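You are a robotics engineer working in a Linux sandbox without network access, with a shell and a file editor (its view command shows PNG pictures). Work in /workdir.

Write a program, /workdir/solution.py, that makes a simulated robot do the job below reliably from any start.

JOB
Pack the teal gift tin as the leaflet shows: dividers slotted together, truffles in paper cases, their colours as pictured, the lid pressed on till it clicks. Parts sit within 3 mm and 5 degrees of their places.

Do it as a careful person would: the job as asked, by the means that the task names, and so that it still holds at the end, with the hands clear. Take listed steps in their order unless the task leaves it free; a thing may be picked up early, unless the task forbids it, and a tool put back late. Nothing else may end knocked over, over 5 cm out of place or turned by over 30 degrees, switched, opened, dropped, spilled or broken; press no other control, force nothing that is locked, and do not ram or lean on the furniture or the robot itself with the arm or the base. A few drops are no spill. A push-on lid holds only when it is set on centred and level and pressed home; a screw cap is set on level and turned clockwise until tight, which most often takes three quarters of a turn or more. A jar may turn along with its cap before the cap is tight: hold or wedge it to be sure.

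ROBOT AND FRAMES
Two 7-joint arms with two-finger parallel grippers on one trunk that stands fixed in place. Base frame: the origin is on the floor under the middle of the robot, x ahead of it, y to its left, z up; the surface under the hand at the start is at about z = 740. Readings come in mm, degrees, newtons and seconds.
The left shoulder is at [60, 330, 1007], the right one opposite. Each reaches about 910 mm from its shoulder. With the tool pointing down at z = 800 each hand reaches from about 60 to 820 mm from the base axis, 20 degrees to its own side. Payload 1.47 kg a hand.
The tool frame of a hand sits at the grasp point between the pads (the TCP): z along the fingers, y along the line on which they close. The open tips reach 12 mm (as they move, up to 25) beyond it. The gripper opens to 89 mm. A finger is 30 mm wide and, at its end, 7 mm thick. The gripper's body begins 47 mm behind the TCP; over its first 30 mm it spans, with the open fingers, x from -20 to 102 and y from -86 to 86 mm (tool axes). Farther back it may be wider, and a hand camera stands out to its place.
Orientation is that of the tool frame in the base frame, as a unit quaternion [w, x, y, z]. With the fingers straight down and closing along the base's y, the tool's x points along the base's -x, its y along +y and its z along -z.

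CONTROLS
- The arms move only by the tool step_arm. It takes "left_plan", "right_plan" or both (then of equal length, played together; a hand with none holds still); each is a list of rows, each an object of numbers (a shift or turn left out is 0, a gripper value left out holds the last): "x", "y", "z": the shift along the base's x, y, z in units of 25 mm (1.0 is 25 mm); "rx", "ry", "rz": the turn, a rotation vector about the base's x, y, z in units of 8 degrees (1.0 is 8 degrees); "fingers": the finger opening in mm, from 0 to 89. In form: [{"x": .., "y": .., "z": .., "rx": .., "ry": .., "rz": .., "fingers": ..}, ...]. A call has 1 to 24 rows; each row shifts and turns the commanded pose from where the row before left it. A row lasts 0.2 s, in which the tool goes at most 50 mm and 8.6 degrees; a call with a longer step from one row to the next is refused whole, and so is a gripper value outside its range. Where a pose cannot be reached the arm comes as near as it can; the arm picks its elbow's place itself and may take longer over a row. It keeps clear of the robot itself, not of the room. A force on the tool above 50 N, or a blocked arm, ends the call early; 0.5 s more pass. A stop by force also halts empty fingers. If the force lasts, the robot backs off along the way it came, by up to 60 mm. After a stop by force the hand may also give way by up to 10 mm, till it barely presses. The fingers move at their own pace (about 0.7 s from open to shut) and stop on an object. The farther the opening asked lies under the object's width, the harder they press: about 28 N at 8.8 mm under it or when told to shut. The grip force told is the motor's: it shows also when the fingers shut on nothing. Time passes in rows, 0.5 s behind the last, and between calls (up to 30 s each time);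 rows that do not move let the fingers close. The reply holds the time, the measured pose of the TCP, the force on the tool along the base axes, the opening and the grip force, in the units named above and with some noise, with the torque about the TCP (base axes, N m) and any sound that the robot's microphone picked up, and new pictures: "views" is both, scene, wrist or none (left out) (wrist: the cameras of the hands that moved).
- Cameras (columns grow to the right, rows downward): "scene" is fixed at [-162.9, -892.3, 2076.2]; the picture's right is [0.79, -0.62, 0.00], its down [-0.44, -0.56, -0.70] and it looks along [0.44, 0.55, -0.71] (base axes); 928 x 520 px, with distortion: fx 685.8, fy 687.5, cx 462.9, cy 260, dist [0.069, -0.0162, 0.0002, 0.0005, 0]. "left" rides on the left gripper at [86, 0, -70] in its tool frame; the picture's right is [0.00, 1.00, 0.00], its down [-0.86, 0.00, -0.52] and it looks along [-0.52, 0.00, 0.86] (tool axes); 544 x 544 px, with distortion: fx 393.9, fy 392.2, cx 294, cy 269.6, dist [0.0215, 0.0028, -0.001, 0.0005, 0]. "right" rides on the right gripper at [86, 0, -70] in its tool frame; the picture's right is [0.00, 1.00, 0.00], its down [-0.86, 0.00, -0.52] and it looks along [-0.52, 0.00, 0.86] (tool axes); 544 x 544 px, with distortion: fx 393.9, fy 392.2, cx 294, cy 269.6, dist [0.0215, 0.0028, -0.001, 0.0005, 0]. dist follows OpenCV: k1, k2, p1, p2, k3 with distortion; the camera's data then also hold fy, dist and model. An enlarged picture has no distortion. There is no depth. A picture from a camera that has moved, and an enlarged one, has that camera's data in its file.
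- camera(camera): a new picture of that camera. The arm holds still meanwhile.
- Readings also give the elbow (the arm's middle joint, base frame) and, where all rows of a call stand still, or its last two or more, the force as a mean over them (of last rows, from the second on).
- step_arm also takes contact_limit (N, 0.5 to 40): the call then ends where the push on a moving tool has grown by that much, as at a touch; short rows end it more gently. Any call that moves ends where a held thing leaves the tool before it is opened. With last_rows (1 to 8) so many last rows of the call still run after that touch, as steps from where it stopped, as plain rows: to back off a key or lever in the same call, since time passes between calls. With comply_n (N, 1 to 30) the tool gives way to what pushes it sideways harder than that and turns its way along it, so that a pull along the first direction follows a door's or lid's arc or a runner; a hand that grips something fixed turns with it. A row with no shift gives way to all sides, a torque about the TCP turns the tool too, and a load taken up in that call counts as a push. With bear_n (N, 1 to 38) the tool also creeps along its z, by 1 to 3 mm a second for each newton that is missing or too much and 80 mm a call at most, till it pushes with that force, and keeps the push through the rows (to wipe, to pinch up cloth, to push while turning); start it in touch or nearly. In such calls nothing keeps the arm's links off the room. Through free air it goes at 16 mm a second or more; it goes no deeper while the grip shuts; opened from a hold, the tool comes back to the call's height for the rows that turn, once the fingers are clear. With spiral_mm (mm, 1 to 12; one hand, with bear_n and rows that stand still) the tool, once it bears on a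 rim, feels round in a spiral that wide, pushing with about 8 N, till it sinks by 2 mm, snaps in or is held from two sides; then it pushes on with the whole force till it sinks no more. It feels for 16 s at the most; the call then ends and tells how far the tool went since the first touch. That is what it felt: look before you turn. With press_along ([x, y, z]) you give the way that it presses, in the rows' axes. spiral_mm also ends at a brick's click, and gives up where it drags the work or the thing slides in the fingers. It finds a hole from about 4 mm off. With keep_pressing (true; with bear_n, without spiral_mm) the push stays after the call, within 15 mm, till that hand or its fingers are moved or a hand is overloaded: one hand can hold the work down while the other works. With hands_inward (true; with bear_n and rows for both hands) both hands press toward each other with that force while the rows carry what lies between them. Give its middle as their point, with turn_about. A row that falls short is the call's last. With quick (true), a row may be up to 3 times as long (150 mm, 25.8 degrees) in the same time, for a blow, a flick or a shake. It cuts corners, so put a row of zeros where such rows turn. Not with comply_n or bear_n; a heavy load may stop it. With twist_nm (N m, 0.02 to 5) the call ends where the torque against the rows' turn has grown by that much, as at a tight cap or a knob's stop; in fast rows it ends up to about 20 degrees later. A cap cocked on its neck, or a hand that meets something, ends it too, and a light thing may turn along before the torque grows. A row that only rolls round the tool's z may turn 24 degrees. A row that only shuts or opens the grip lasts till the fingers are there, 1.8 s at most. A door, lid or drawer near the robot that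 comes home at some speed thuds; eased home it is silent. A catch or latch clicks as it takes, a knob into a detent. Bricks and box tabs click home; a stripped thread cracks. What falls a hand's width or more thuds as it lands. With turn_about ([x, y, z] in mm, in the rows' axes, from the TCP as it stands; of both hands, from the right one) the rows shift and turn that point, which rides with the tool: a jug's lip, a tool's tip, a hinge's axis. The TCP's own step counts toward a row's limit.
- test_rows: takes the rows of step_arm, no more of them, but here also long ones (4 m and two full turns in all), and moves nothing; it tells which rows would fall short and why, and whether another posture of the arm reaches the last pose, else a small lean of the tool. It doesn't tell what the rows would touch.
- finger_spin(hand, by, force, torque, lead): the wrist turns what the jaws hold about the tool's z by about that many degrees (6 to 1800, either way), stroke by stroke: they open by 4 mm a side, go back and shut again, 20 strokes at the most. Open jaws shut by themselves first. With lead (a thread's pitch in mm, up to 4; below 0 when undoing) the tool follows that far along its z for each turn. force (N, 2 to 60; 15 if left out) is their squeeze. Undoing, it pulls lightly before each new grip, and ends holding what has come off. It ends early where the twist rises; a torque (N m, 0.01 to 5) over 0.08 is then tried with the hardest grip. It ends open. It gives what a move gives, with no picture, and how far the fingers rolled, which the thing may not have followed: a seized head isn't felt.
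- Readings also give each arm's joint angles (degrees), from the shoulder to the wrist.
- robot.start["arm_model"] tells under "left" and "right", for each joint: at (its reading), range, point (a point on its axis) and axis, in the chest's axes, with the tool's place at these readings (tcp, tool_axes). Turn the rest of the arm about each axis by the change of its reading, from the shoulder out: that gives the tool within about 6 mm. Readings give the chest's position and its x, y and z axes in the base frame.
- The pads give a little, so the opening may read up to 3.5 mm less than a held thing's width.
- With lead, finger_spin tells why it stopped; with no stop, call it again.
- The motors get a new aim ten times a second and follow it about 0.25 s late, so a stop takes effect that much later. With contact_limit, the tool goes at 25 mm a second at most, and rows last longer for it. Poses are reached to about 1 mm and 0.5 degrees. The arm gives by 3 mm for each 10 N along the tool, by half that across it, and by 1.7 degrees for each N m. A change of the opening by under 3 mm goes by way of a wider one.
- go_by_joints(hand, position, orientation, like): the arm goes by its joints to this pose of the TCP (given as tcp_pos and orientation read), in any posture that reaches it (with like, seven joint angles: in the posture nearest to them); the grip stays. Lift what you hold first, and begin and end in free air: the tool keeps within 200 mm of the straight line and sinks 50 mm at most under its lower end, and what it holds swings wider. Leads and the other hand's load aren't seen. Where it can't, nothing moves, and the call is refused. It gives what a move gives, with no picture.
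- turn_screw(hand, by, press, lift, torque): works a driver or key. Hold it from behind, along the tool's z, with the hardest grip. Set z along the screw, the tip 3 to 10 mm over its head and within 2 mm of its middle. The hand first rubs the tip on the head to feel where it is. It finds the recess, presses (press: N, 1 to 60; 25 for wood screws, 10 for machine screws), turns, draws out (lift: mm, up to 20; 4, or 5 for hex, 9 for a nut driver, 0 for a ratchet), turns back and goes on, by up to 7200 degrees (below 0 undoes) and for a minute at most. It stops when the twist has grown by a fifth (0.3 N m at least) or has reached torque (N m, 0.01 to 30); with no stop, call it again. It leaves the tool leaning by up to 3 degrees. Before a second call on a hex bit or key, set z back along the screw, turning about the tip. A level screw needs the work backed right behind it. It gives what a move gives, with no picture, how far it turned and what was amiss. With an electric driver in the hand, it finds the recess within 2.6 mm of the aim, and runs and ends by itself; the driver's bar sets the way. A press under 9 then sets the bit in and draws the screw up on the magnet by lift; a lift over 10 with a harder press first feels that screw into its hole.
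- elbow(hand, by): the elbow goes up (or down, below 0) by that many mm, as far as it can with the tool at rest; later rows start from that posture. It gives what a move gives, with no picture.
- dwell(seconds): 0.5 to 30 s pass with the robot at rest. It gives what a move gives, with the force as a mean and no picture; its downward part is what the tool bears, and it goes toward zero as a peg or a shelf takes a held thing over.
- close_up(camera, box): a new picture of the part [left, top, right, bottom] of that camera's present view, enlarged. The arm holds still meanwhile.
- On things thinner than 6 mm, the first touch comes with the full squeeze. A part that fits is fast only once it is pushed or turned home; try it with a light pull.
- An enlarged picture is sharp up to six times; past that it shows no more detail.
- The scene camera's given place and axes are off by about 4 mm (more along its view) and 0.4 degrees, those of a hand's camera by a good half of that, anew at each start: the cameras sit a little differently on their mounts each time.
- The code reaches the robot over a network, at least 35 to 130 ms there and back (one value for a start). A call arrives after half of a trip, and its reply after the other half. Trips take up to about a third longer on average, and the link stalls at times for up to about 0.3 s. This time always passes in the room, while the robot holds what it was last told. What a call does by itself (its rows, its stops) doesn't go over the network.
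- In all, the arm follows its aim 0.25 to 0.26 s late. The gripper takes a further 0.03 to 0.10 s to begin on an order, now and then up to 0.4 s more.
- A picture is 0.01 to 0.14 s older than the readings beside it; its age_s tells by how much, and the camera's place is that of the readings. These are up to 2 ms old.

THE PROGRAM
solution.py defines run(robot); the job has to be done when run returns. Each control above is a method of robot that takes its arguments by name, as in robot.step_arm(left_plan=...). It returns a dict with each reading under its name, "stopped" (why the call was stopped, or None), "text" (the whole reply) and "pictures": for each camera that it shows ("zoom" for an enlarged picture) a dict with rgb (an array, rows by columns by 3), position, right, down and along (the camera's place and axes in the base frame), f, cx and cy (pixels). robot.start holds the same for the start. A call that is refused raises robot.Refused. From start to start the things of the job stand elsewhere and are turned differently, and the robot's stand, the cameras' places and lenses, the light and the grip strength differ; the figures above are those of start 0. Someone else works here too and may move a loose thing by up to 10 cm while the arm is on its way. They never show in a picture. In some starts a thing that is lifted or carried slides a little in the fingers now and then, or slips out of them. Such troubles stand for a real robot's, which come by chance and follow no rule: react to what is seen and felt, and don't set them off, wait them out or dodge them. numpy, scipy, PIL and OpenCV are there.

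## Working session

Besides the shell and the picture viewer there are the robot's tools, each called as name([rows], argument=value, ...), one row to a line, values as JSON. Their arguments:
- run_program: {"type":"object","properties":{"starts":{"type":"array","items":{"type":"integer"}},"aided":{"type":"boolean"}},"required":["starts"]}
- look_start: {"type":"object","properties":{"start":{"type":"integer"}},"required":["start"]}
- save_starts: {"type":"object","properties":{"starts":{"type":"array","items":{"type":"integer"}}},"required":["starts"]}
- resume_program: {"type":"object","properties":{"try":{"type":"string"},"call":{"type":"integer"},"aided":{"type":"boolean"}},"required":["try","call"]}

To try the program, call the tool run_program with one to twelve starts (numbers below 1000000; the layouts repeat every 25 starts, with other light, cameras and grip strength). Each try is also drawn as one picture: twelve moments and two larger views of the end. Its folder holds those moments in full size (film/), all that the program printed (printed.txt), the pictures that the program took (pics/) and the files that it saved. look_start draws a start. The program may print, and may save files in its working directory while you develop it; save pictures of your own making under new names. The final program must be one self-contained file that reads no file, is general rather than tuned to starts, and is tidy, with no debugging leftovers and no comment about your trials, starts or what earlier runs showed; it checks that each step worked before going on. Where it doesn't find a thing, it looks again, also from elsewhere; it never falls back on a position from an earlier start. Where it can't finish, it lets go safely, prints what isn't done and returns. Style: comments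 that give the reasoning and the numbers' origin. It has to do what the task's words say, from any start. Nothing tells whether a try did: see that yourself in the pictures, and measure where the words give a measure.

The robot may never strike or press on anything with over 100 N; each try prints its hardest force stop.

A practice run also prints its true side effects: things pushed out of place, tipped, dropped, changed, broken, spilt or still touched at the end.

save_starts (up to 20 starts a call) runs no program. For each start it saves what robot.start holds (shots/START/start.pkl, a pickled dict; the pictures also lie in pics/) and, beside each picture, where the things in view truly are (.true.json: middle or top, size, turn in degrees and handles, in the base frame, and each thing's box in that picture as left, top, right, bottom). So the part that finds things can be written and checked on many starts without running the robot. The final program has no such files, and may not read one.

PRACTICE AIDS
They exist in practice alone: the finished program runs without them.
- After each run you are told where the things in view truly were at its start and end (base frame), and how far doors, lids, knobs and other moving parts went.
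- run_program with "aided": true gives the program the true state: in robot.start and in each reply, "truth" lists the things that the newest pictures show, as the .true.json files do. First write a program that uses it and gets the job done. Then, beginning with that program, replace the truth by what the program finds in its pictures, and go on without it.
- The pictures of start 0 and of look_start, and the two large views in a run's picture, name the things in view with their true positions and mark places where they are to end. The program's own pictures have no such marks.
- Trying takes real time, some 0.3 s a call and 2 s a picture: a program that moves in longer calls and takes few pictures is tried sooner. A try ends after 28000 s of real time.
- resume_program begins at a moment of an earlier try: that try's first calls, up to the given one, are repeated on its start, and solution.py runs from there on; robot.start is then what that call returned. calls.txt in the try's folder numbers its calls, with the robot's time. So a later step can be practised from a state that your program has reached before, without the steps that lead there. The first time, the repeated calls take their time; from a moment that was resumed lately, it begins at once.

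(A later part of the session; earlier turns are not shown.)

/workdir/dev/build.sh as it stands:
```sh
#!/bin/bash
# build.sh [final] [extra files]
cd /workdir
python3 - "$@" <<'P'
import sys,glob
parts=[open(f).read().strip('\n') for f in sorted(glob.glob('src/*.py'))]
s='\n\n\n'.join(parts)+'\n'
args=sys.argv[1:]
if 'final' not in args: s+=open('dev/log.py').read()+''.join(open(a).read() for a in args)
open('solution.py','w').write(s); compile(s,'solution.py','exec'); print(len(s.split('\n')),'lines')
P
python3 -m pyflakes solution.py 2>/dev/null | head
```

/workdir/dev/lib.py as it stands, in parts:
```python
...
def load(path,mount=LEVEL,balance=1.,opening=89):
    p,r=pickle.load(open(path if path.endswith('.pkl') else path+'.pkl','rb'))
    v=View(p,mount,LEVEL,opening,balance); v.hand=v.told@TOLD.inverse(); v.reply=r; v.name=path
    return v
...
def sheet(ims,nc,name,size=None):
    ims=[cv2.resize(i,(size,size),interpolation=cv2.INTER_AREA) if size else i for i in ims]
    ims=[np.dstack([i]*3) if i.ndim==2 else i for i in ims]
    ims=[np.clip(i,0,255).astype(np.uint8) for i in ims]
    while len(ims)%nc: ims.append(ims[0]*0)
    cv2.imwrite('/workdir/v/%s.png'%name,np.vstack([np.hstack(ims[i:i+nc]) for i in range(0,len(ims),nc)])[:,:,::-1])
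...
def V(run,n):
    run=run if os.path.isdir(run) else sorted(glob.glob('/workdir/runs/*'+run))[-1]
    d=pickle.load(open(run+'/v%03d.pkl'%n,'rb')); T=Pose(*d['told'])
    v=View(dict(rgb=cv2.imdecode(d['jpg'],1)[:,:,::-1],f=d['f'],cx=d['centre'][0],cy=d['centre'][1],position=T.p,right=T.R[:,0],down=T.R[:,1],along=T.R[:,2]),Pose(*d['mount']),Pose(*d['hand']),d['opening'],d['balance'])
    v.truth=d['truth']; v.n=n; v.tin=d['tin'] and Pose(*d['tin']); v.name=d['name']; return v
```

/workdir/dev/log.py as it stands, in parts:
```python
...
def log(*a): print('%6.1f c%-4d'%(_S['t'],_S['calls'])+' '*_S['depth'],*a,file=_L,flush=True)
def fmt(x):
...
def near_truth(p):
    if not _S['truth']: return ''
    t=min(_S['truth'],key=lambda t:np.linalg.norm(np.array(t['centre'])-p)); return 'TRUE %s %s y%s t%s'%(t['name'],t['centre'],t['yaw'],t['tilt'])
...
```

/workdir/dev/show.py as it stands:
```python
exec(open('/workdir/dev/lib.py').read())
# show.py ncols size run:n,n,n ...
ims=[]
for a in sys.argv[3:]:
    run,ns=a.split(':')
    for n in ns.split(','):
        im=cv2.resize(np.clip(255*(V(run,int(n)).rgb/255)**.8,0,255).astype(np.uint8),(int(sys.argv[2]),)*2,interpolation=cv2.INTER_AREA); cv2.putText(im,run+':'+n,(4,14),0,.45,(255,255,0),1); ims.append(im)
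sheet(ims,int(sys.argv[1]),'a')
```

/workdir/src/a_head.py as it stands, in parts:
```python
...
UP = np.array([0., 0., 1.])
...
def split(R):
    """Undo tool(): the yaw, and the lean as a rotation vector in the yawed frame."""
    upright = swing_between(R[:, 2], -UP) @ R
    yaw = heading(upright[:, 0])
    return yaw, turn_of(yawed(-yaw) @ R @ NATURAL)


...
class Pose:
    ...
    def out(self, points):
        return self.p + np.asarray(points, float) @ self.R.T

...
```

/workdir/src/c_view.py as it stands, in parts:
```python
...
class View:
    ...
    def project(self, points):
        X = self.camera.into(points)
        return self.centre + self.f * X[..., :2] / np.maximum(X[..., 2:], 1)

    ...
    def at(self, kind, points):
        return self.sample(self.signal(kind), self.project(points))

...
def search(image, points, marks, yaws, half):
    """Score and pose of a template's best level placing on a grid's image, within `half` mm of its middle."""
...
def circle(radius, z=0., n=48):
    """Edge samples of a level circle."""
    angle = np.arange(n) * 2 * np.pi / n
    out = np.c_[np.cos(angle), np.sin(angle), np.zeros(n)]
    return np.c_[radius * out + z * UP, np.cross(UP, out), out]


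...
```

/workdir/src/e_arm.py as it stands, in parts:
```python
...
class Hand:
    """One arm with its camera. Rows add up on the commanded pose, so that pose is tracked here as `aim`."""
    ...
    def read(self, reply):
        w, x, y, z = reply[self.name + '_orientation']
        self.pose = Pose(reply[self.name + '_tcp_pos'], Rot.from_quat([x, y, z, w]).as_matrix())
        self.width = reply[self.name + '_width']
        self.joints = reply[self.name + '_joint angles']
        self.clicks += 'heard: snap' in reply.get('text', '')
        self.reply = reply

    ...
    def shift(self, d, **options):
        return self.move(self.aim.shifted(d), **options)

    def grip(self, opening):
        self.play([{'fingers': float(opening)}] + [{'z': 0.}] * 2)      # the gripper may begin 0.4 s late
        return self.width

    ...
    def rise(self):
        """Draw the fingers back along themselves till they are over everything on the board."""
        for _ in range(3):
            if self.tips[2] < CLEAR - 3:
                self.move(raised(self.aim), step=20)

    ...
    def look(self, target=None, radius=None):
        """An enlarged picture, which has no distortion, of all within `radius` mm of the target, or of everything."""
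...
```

View /workdir/v/a.png

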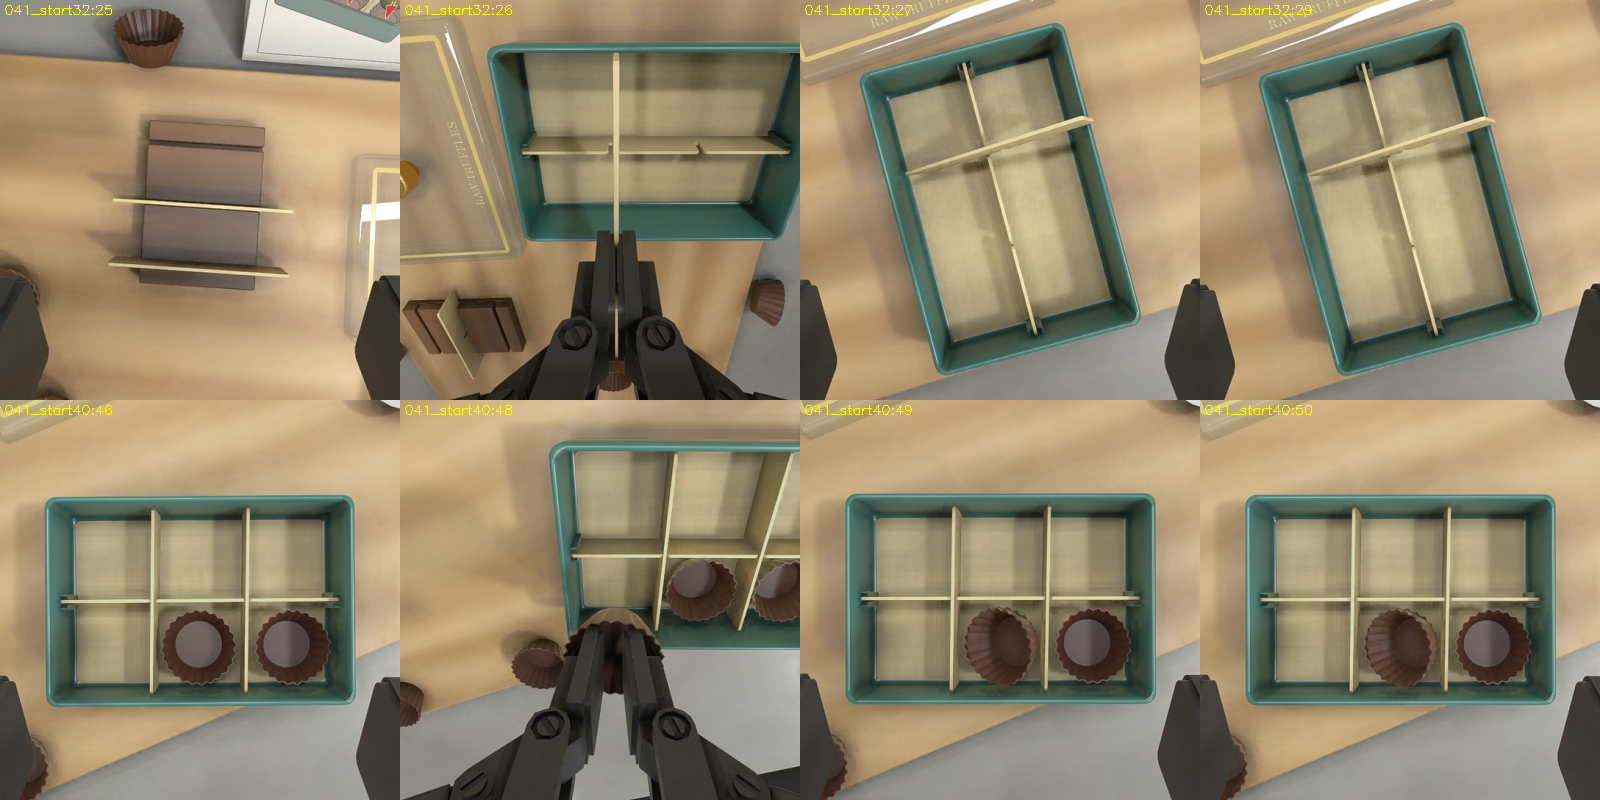

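```bash
cd /workdir && cat > /tmp/x1.py <<'EOF'

def _run(robot):
    now=robot.start
    robot.start=pickle.load(open('/workdir/shots/15/start.pkl','rb'))
    h=Hand(robot,'left'); h.read(now); h.aim=h.pose; h.balance=1.
    def snap(t):
        v=h.look(h.tips,45); log(t,fmt(v),fmt(h.tips),h.width,h.reply['left_contact_force'],near_truth(h.tips))
    snap('before'); h.grip(0); snap('closed')
    h.shift(20*UP,step=10); snap('up20'); h.rise(); snap('risen'); h.shift(50*UP); snap('high')
EOF
dev/build.sh /tmp/x1.py
```

```text
1951 lines
```

resume_program(try="041_start40", call=309, aided=true)

```text
start 40: the program ran to its end; ended at 510 s after 9 calls; force stops 0; side effects: none; picture: runs/042_start40/film.png
truly, at the start (base frame, mm): gift tin middle [555.0, 119.0, 776.0], turned -113.0 degrees; long divider middle [795.0, 325.0, 771.0], turned -90.0 degrees; short divider middle [723.0, 325.0, 771.0], turned -90.0 degrees; short divider middle [759.0, 325.0, 771.0], turned -90.0 degrees; paper case middle [578.0, 323.0, 763.0], turned -61.0 degrees; dark truffle middle [714.0, -67.0, 774.0], turned -90.0 degrees; paper case middle [534.0, 467.0, 763.0], turned 162.0 degrees; coconut truffle middle [654.0, -67.0, 774.0], turned -40.0 degrees; paper case middle [628.0, 485.0, 763.0], turned 71.0 degrees; pistachio truffle middle [714.0, -183.0, 774.0], turned 10.0 degrees; paper case middle [508.0, 257.0, 763.0], turned -45.0 degrees; pistachio truffle middle [654.0, -125.0, 774.0], turned 60.0 degrees; paper case middle [513.0, 395.0, 763.0], turned -28.0 degrees; coconut truffle middle [654.0, -183.0, 774.0], turned 110.0 degrees; paper case middle [623.0, 400.0, 763.0], turned -33.0 degrees; dark truffle middle [714.0, -125.0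, 774.0], turned 160.0 degrees
truly, at the end (base frame, mm): gift tin middle [556.0, 119.0, 776.0], turned -113.0 degrees; long divider middle [556.0, 120.0, 773.0], turned 67.0 degrees; short divider middle [546.0, 96.0, 773.0], turned -23.0 degrees; short divider middle [566.0, 144.0, 773.0], turned -23.0 degrees; paper case middle [551.0, 176.0, 769.0], turned -59.0 degrees; dark truffle middle [714.0, -67.0, 774.0], turned -90.0 degrees; paper case middle [534.0, 467.0, 763.0], turned 162.0 degrees; coconut truffle middle [654.0, -67.0, 774.0], turned -40.0 degrees; paper case middle [511.0, 81.0, 769.0], turned 74.0 degrees; pistachio truffle middle [714.0, -183.0, 774.0], turned 10.0 degrees; paper case middle [508.0, 257.0, 763.0], turned -45.0 degrees; pistachio truffle middle [654.0, -125.0, 774.0], turned 60.0 degrees; paper case middle [513.0, 395.0, 763.0], turned -28.0 degrees; coconut truffle middle [654.0, -183.0, 774.0], turned 110.0 degrees; paper case middle [531.0, 130.0, 769.0], turned -33.0 degrees; dark truffle middle [714.0, -125.0, 774.0], turned 160.0 degrees
t=510 calls=9 pics=5
```

```bash
cd /workdir && cat runs/042_start40/log.txt; rm -f v/a.png; python3 dev/show.py 5 320 042_start40:1,2,3,4,5; ls runs/041_start40/film; cat dev/x_case.py | head -50
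```

```text
   0.0 c1    before v001 [550.8 178.2 777.2] 13.7 [-0.3, -0.1, 0.4] TRUE paper case [551.0, 177.0, 773.0] y-56.0 t4
 505.2 c2    = grip left 0 -> 0.00 22.9N
 505.2 c3    closed v002 [550.8 178.2 778.1] 0.0 [-0.3, -0.1, 0.5] TRUE paper case [551.0, 176.0, 769.0] y-59.0 t0
 506.6 c5    up20 v003 [550.3 176.8 799.4] 0.0 [0.3, 0.5, 0.1] TRUE paper case [551.0, 176.0, 769.0] y-59.0 t0
 508.1 c7    risen v004 [550.8 178.6 835.4] 0.0 [1.5, 0.0, 0.1] TRUE paper case [551.0, 176.0, 769.0] y-59.0 t0
 509.5 c9    high v005 [548.1 178.4 883.4] 0.0 [0.6, 0.7, -0.4] TRUE paper case [551.0, 176.0, 769.0] y-59.0 t0
00_0s.png
01_25s.png
02_58s.png
03_84s.png
04_108s.png
05_139s.png
06_178s.png
07_228s.png
08_290s.png
09_369s.png
10_457s.png
11_549s.png

def _run(robot):
    table=Table(robot); h=table.left; rng=np.random.default_rng(int(h.pose.p[0]*1000)%977)
    h.travel(h.vantage(np.array([560,260,BOARD]),430,0)); v=h.look()
    al=[np.array(t['centre']) for t in _S['truth']]
    cs=[np.array(t['centre']) for t in _S['truth'] if 'case' in t['name'] and t['tilt']<5 and t['centre'][2]>762 and 470<t['centre'][0]<680]
    c=c0=max(cs,key=lambda c:sorted(np.linalg.norm(c-x) for x in al)[1])
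    def truth(p):
        v=h.look(h.tips,60); t=min([t for t in _S['truth'] if 'case' in t['name']],key=lambda t:np.linalg.norm(t['centre']-p)); return np.array(t['centre']),t['tilt'],v.n
    for rep in range(6):
      for name,depth,spread,up,rel in (('A',15.5,14,0,[0]),('B',15.5,14,4,[0]),('C',15.5,14,4,[11,8,5,0]),('D',14.5,11,3,[8,5,0]),('E',16.5,17,4,[14,11,8,5,0])):
        R=tool(rng.uniform(-30,30)); g=at_tips(np.r_[c[:2],BOARD+depth],R)
        h.travel(raised(g),fingers=0); h.approach(g,6,touch=2); e=h.pose.p-g.p
        h.grip(spread); 
        h.shift(10*UP,step=5); h.rise(); h.shift([0,80,0]); h.shift([0,-80,0]); a,ta,n=truth(h.tips); a=a-h.tips
        g=at_tips(np.r_[c0[:2],BOARD+depth+up],R); h.move(g.shifted(10*UP)); h.approach(g,4,touch=2); e2=h.pose.p-g.p; at=h.pose.p.copy()
        h.play([{'fingers':float(w)} for w in rel for _ in range(1+(len(rel)>1))]+[{}]*2)
        h.shift(20*UP,step=10); h.rise(); b,tb,n=truth(c0)
        log('RES',name,'zerr %4.1f %4.1f'%(e[2],e2[2]),'held',(a@R*[1,1,-1]).round(0).astype(int),ta,'after',((b-np.r_[at[:2],763])@R).round(0).astype(int),tb,n)
        c=b
        if b[2]>800: h.play([{'z':-1.8},{'z':1.8},{'z':-1.8},{'z':1.8}]); c,tb,n=truth(c0)
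        if tb>5 or c[2]>766: return
```

View /workdir/v/a.png

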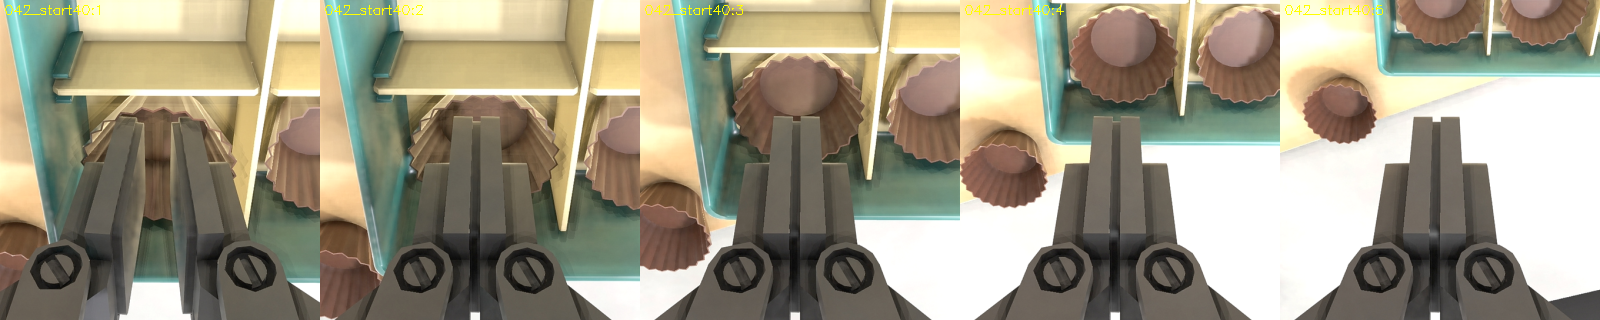

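```bash
cd /workdir && cat > dev/t_x.py <<'EOF'
exec(open('/workdir/dev/lib.py').read())
import re
pos=[];neg=[]
for run in sorted(glob.glob('/workdir/runs/039*')+glob.glob('/workdir/runs/041*')+glob.glob('/workdir/runs/029*')):
    L=open(run+'/log.txt').read().split('\n'); mode=None
    for l in L:
        if '> put paper' in l: mode=pos
        elif '> centre' in l or '> press the' in l: mode=neg
        elif '> ' in l[:20]: mode=None
        m=re.search(r'follow_tin .* v(\d+)\)',l)
        if m and mode is not None: mode.append((run,int(m.group(1)))); mode=None
print(len(pos),len(neg))
def crop(v):
    u=v.project(v.hand.out([0,0,24])); a,b=(u-[130,110]).astype(int); return 255*(v.rgb[max(b,0):b+200,a:a+260]/255)**.7
pts=np.array([[x,y,21] for x,y in ((12,-13),(12,13),(6,-15),(6,15),(16,-10),(16,10),(18,-4),(18,4))])
def score(v): return v.at(brown,v.hand.out(pts))
ims=[]
S={}
for nm,Lst in (('pos',pos),('neg',neg)):
    S[nm]=np.array([score(V(*x)) for x in Lst]); print(nm,S[nm].mean(0),np.percentile(S[nm].mean(1),[0,2,10,50,90,98,100]))
for x in [pos[i] for i in np.argsort(S['pos'].mean(1))[:40:4]]+[neg[i] for i in np.argsort(-S['neg'].mean(1))[:5]]:
    v=V(*x)
    for u in v.project(v.hand.out(pts)): cv2.circle(v.rgb,tuple(u.astype(int).tolist()),2,(0,255,0),-1)
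    ims.append(cv2.resize(crop(v),(300,230)))
sheet(ims,5,'a')
EOF
rm -f v/a.png; python3 dev/t_x.py
```

```text
203 140
pos [0.64 0.64 0.57 0.57 0.53 0.54 0.64 0.9 ] [0.   0.09 0.34 0.64 0.89 0.99 1.  ]
neg [0. 0. 0. 0. 0. 0. 0. 0.] [0. 0. 0. 0. 0. 0. 0.]
```

View /workdir/v/a.png

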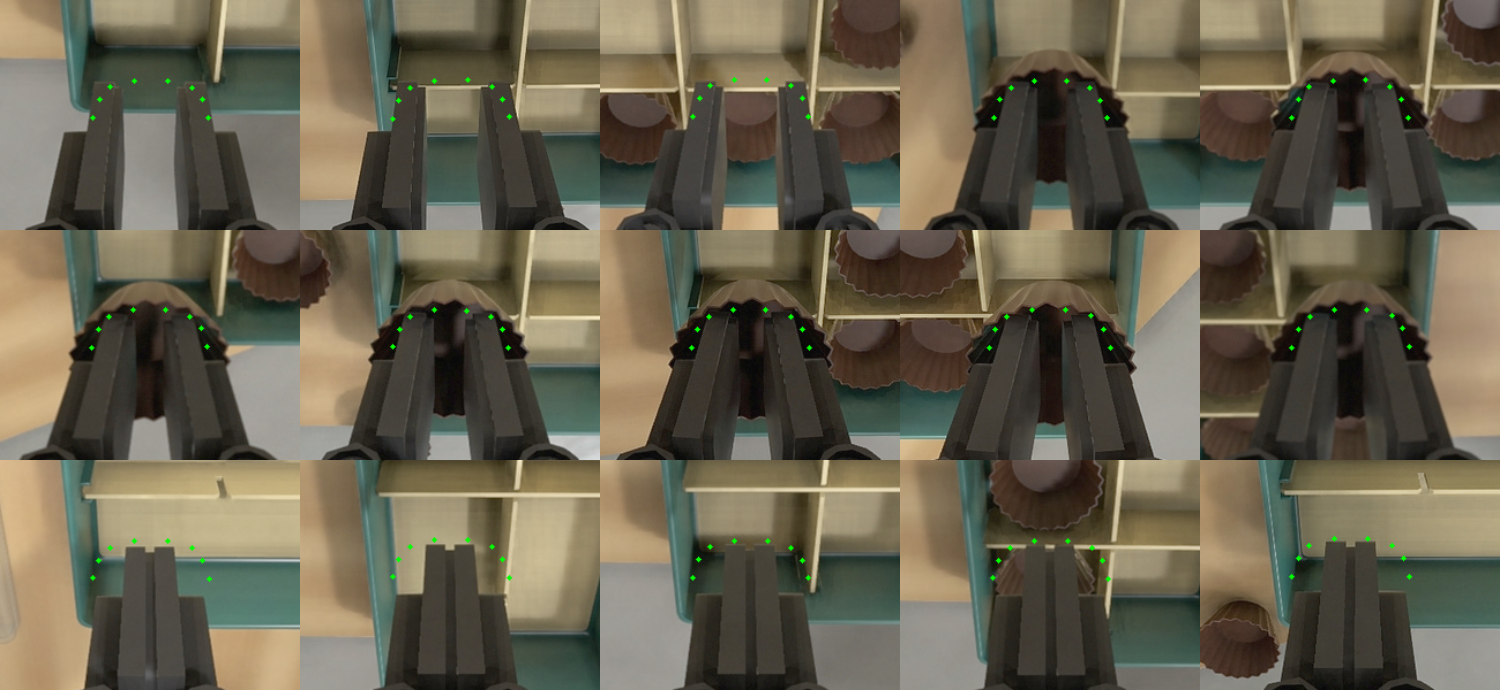

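```bash
cd /workdir; wc -l src/*.py; cat dev/build.sh; ls runs | tail -15; cat src/g_dividers.py
```

```text
  110 src/a_head.py
  186 src/c_view.py
  336 src/d_things.py
  305 src/e_arm.py
  251 src/f_table.py
  228 src/g_dividers.py
  134 src/h_cases.py
  132 src/i_truffles.py
   85 src/j_lid.py
   49 src/k_run.py
 1816 total
#!/bin/bash
# build.sh [final] [extra files]
cd /workdir
python3 - "$@" <<'P'
import sys,glob
parts=[open(f).read().strip('\n') for f in sorted(glob.glob('src/*.py'))]
s='\n\n\n'.join(parts)+'\n'
args=sys.argv[1:]
if 'final' not in args: s+=open('dev/log.py').read()+''.join(open(a).read() for a in args)
open('solution.py','w').write(s); compile(s,'solution.py','exec'); print(len(s.split('\n')),'lines')
P
python3 -m pyflakes solution.py 2>/dev/null | head
039_start8
040_start19
041_start28
041_start30
041_start32
041_start36
041_start37
041_start38
041_start40
041_start42
041_start44
041_start46
041_start47
041_start49
042_start40
PINCH = 9.                                  # the fingertips go this far down a card
OFF_MIDDLE = {LONG: 0., SHORT: 24.}         # a short card is held beside its slot, so the fingers miss the long one


def pinched(length):
    """A card's pose in the frame of the hand that pinches it."""
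    return Pose([OFF_MIDDLE[length], 0, tip_length(0) + CARD_HEIGHT / 2 - PINCH], NATURAL)


def both_ways(pose):
    return [pose, pose @ Pose([0, 0, 0], yawed(180))]


def holds_card(hand):
    return 0.8 < hand.width < 2.8


def along_card(hand, frames, opening=0.):
    """The hand's pose with its fingertips at one of these frames. To reach far it leans about the card's length."""
    for lean in range(0, 28, 2):
        for frame in frames:
            grasp = frame @ at_tips(np.zeros(3), tool(0, roll=-np.sign(frame.into(hand.chain.shoulder)[1]) * lean), opening)
            if hand.reaches(grasp, raised(grasp), grasp.shifted(15 * UP)):
                return grasp
    raise Trouble('the card is out of reach')


def cards(view, near, half):
    """Where to look for a card: in the holder first, then wherever one may have fallen."""
    score, holder = spot_holder(view, near, half - 40)
    return [(1 + score, holder.p)] * int(score > 0.45) + spot_lying(view, near, half)


class Divider:
    """A step: one card goes into the tin. The long one slides into the end ribs, a short one onto its slot."""

    def __init__(self, table, name, length, x, yaw):
        self.table, self.name, self.length = table, name, length
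        self.place = Pose([x, 0, TIN_FLOOR + CARD_HEIGHT / 2], yawed(yaw))
        self.card, self.inserted, self.flush, self.skew_limit = None, False, False, 2.

    @property
    def seat(self):
        return self.table.tin @ self.place

    def done(self, view):
        pose, share = spot_standing(view, self.seat.p, self.length, 4, self.seat.yaw + np.arange(-20, 20.1, 0.8))
        self.card = pose if share > 0.5 else None
        if self.flush and (self.card is None or abs(self.skew) < self.skew_limit):
            self.skew_limit = 3.5
            return True
        return False

    @property
    def skew(self):
        return wrap(self.card.yaw - self.seat.yaw, 180)

    def work(self):
        if self.card is None and not self.inserted:
            hand, card = self.table.find('divider', cards, self.examine, keep=True)
            self.insert(*(self.take if card.tilt < 55 else self.hand_over)(hand, card))
        elif not self.flush:
            self.press(self.table.station(self.table.busy))
        else:
            self.straighten(self.table.station(self.table.busy))

    def examine(self, p):
        """One picture settles a card in its holder; a fallen one takes two more."""
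        if self.table.on_leaflet(p):
            return None
        hand = self.table.station(self.table.nearest(p)[0])
        view = hand.look_down(p, 250, 120)
        score, holder = spot_holder(view, p, 30)
        if score > 0.35:
            card, share = spot_standing(view, holder.p + 5.5 * UP, self.length, 42, holder.yaw + np.arange(-6, 6.1, 0.6))
            if share > 0.82:                # a short card makes two thirds of a long one
                return hand, card
        for _, middle in spot_lying(view, p, 70)[:2]:
            if self.table.off_tin(middle) > 0 and not self.table.on_leaflet(middle):
                card, share = fit_fallen([hand.look_down(middle, 250, 120, slant=s) for s in (0, 24)], middle, self.length)
                if share > 0.7:
                    return hand, card

    def take(self, hand, card):
        """Pinch a standing card by its top edge."""
        edge, opening = Pose(card.out([0, 0, CARD_HEIGHT / 2 - PINCH]), yawed(card.yaw)), 14 + card.tilt / 3
        grasp = along_card(hand, [way.shifted(-OFF_MIDDLE[self.length] * way.R[:, 0]) for way in both_ways(edge)])
        hand.travel(raised(grasp), fingers=opening)
        if hand.approach(grasp, PINCH + 4) < 3 and 2.8 < hand.grip(0) < 5:
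            hand.grip(opening)              # two cards: one has dropped beside its neighbour, and stands 8 mm higher
            hand.shift((PINCH + 1.5) * UP, step=5)
            hand.grip(0)
        if not holds_card(hand):
            hand.release(opening)
            if card.tilt > 0:
                self.draw_out(hand, card)
            raise Trouble('the fingers missed the card')
        hand.lift(10)
        return hand, pinched(self.length)

    def scoop(self, hand, card):
        """Take a flat card across its width, at an end, with the camera pointing off that end."""
        for way in sorted(both_ways(card), key=lambda way: hand.distance(way.out([self.length / 2, 0, 0]))):
            end = way.nudged([self.length / 2 - 2, 0, 0, -90 * np.sign(way.R[2, 1]), 0, 0])
            grasp = along_card(hand, [end.shifted(-4 * end.R[:, 2])], CARD_HEIGHT)
            hand.travel(raised(grasp), fingers=CARD_HEIGHT + 8)
            missing = hand.approach(grasp, 10, touch=1.5)
            if 1.5 < missing < 8:           # the fingers ride up on so thin a thing unless they bear on the ground
                hand.move(hand.aim, bear=4)
                hand.move(hand.aim, bear=4, fingers=CARD_HEIGHT - 6)
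            if missing < 8 and abs(hand.grip(CARD_HEIGHT - 6) - CARD_HEIGHT) < 2.5:
                held = hand.pose.inverse() @ way
                hand.lift(CARD_HEIGHT + 8)
                return held
            hand.release(CARD_HEIGHT + 8)
        self.draw_out(hand, card)
        raise Trouble('the fingers missed the fallen card')

    def draw_out(self, hand, card):
        """Rest the fingertips on a card that is hemmed in, and draw it toward open ground; off the holder, lengthwise."""
        table, room = self.table, self.table.chart()
        outline = Pose(card.p, yawed(card.yaw)).out(rectangle(self.length / 2, 35, 0, spacing=8.)[:, :3])

        def space(yaw):
            points = outline + 40 * yawed(yaw)[:, 0]
            return np.minimum.reduce([room(points), table.off_tin(points), table.inside(points)]).clip(max=15).sum()
        yaw = max(card.yaw + np.arange(0, 360, 45 if card.p[2] < BOARD + 10 else 180), key=space)
        rest = pitched(hand, card.p + 10 * yawed(yaw)[:, 0], 0, hand.outward(card.p, (yaw, yaw + 180))[:1])
        hand.travel(raised(rest), fingers=0)
        hand.approach(rest, touch=1.5, beyond=4)
        hand.move(hand.aim, bear=4)
        hand.shift(40 * yawed(yaw)[:, 0], step=4, bear=4)
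        hand.shift(20 * UP)

    def hand_over(self, giver, card):
        """The other hand pinches the faces of a scooped card. The hands lean 45 degrees each way, back to back."""
        table = self.table
        taker = table.station(table.other(giver))
        spot = table.free_spot(taker, table.tin.p)
        held = self.scoop(table.use(giver), card)
        card = min(both_ways(Pose([520, 0, 875], turn([-45 * np.sign(taker.chain.shoulder[1]), 0, 0]))),
                   key=lambda way: (way @ held.inverse()).R[2, 2])
        giver.travel(card @ held.inverse())
        giver.check(giver.width > CARD_HEIGHT - 4)
        grasp = card @ at_tips(np.array([-OFF_MIDDLE[self.length], 0, CARD_HEIGHT / 2 - PINCH]), tool(180))
        back = grasp.nudged([0, 0, -100, 0, 0, 0])
        taker.travel(back, fingers=30)
        taker.move(grasp, step=10, touch=3)
        if not 0.8 < taker.grip(0) < 6:     # till the giver lets go, the card may sit askew between the pads
            taker.move(back, step=10, fingers=30)
            taker.park()
            raise Trouble('the hand-over failed')
        giver.load, taker.load = None, (at_tips(spot + (CARD_HEIGHT - PINCH + 1) * UP, tool(0)), 10)
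        giver.grip(CARD_HEIGHT + 14)
        giver.move(giver.aim.nudged([0, 0, -100, 0, 0, 0]), step=20)
        return table.use(taker), grasp.inverse() @ card

    def watch(self, hand, held):
        """The hand's own camera sees the card edge on, so the other one tells how it sits in the fingers.

        It looks from 60 degrees off the vertical, to have the teal wall behind the card and not the card-like floor.
        """
        viewer, card = self.table.other(hand), hand.pose @ held
        away = hand.chain.azimuth(card.p)
        for aside in (0, 15, -15, 30, -30, 45, -45):
            for yaw in (card.yaw + aside + 90, card.yaw + aside - 90):
                pose = viewer.vantage(card.p, 265, yaw, 60)
                if abs(wrap(yaw - away)) < 120 and viewer.reaches(pose):
                    viewer.travel(pose, fingers=89)
                    view = viewer.look(card.p - 15 * UP, 115)
                    fit([view], tin_outline, self.table.tin, np.zeros(6), [3, 1.5], mount_slack=[1, 1, 1, 0, 0, 0])
                    card, share = spot_held(view, card, self.length, hand.pose)
                    viewer.park()
                    return hand.pose.inverse() @ card if share > 0.35 else held
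        return held

    def insert(self, hand, held):
        """A card has half a millimetre of play at each end, so the hand gives way to the rim, ribs and slots."""
        drop = TIN_RIM - TIN_FLOOR
        for bias in (0, 0, 0.8, -0.8, 0, 1.5, -1.5, 0):
            def goal():
                return min((way @ held.inverse() for way in both_ways(self.seat.nudged([bias, 0, 0, 0, 0, 0]))),
                           key=lambda pose: abs(wrap(pose.yaw - hand.chain.azimuth(pose.p) - 3)))
            hand.travel(goal().shifted((drop + 32) * UP))
            hand.check(holds_card(hand))
            if not self.table.follow_tin(hand)[0]:
                continue
            held = self.watch(hand, held)
            hand.move(goal().shifted((drop + 20) * UP))
            if hand.approach(goal().shifted((drop + 3) * UP), 0.) < 2:
                hand.shift(-(drop + 3) * UP, step=3, touch=7, give=1)
            missing = hand.pose.p[2] - goal().p[2]
            if missing < (19 if self.length == LONG else 15):       # ribs or slot have it; the rest is pressed home
                hand.release()
                self.inserted = True
                return
            hand.shift((drop + 10 - missing) * UP, step=5)
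        raise Trouble('the card will not go in')

    def press(self, hand):
        """Press on both halves with shut fingers; where they stop tells whether the card is down."""
        reach, stops = (52 if self.length == LONG else 26), []
        R = tool(hand.outward(self.seat.p, (self.seat.yaw + 90, self.seat.yaw - 90))[0])
        hand.travel(raised(at_tips(self.seat.out([reach, 0, 0]), R)), fingers=0)
        if not self.table.follow_tin(hand)[0]:
            return
        for x in (reach, -reach):
            goal = at_tips(self.seat.out([x, 0, CARD_HEIGHT / 2]), R)
            hand.move(goal.shifted(28 * UP))
            hand.move(goal.shifted(-4 * UP), step=3, touch=7)
            stops.append(hand.pose.p[2] - goal.p[2])
            hand.shift((28 - stops[-1]) * UP)
        self.inserted, self.flush = max(stops) > -2.5, np.abs(stops).max() < 1.8

    def straighten(self, hand):
        """Nothing but its slot holds a short card, so it can swivel. Shut fingers rest on its top edge, where they
        clear the truffles, and swing it back about the slot."""
        skew = self.skew

        def rest(angle):
            way = min(both_ways(self.seat), key=lambda way: abs(wrap(way.yaw - hand.chain.azimuth(way.p))))
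            return at_tips(way.nudged([0, 0, 0, 0, 0, angle]).out([-28, 0, CARD_HEIGHT / 2]), tool(way.yaw + angle))
        hand.travel(raised(rest(skew)), fingers=0)
        if self.table.follow_tin(hand)[0]:
            hand.approach(rest(skew), 5, touch=1.5, beyond=2)
            hand.move(hand.aim, bear=3)
            hand.move(rest(0) @ rest(skew).inverse() @ hand.aim, step=1, bear=3)
            hand.shift(15 * UP, step=5)
```

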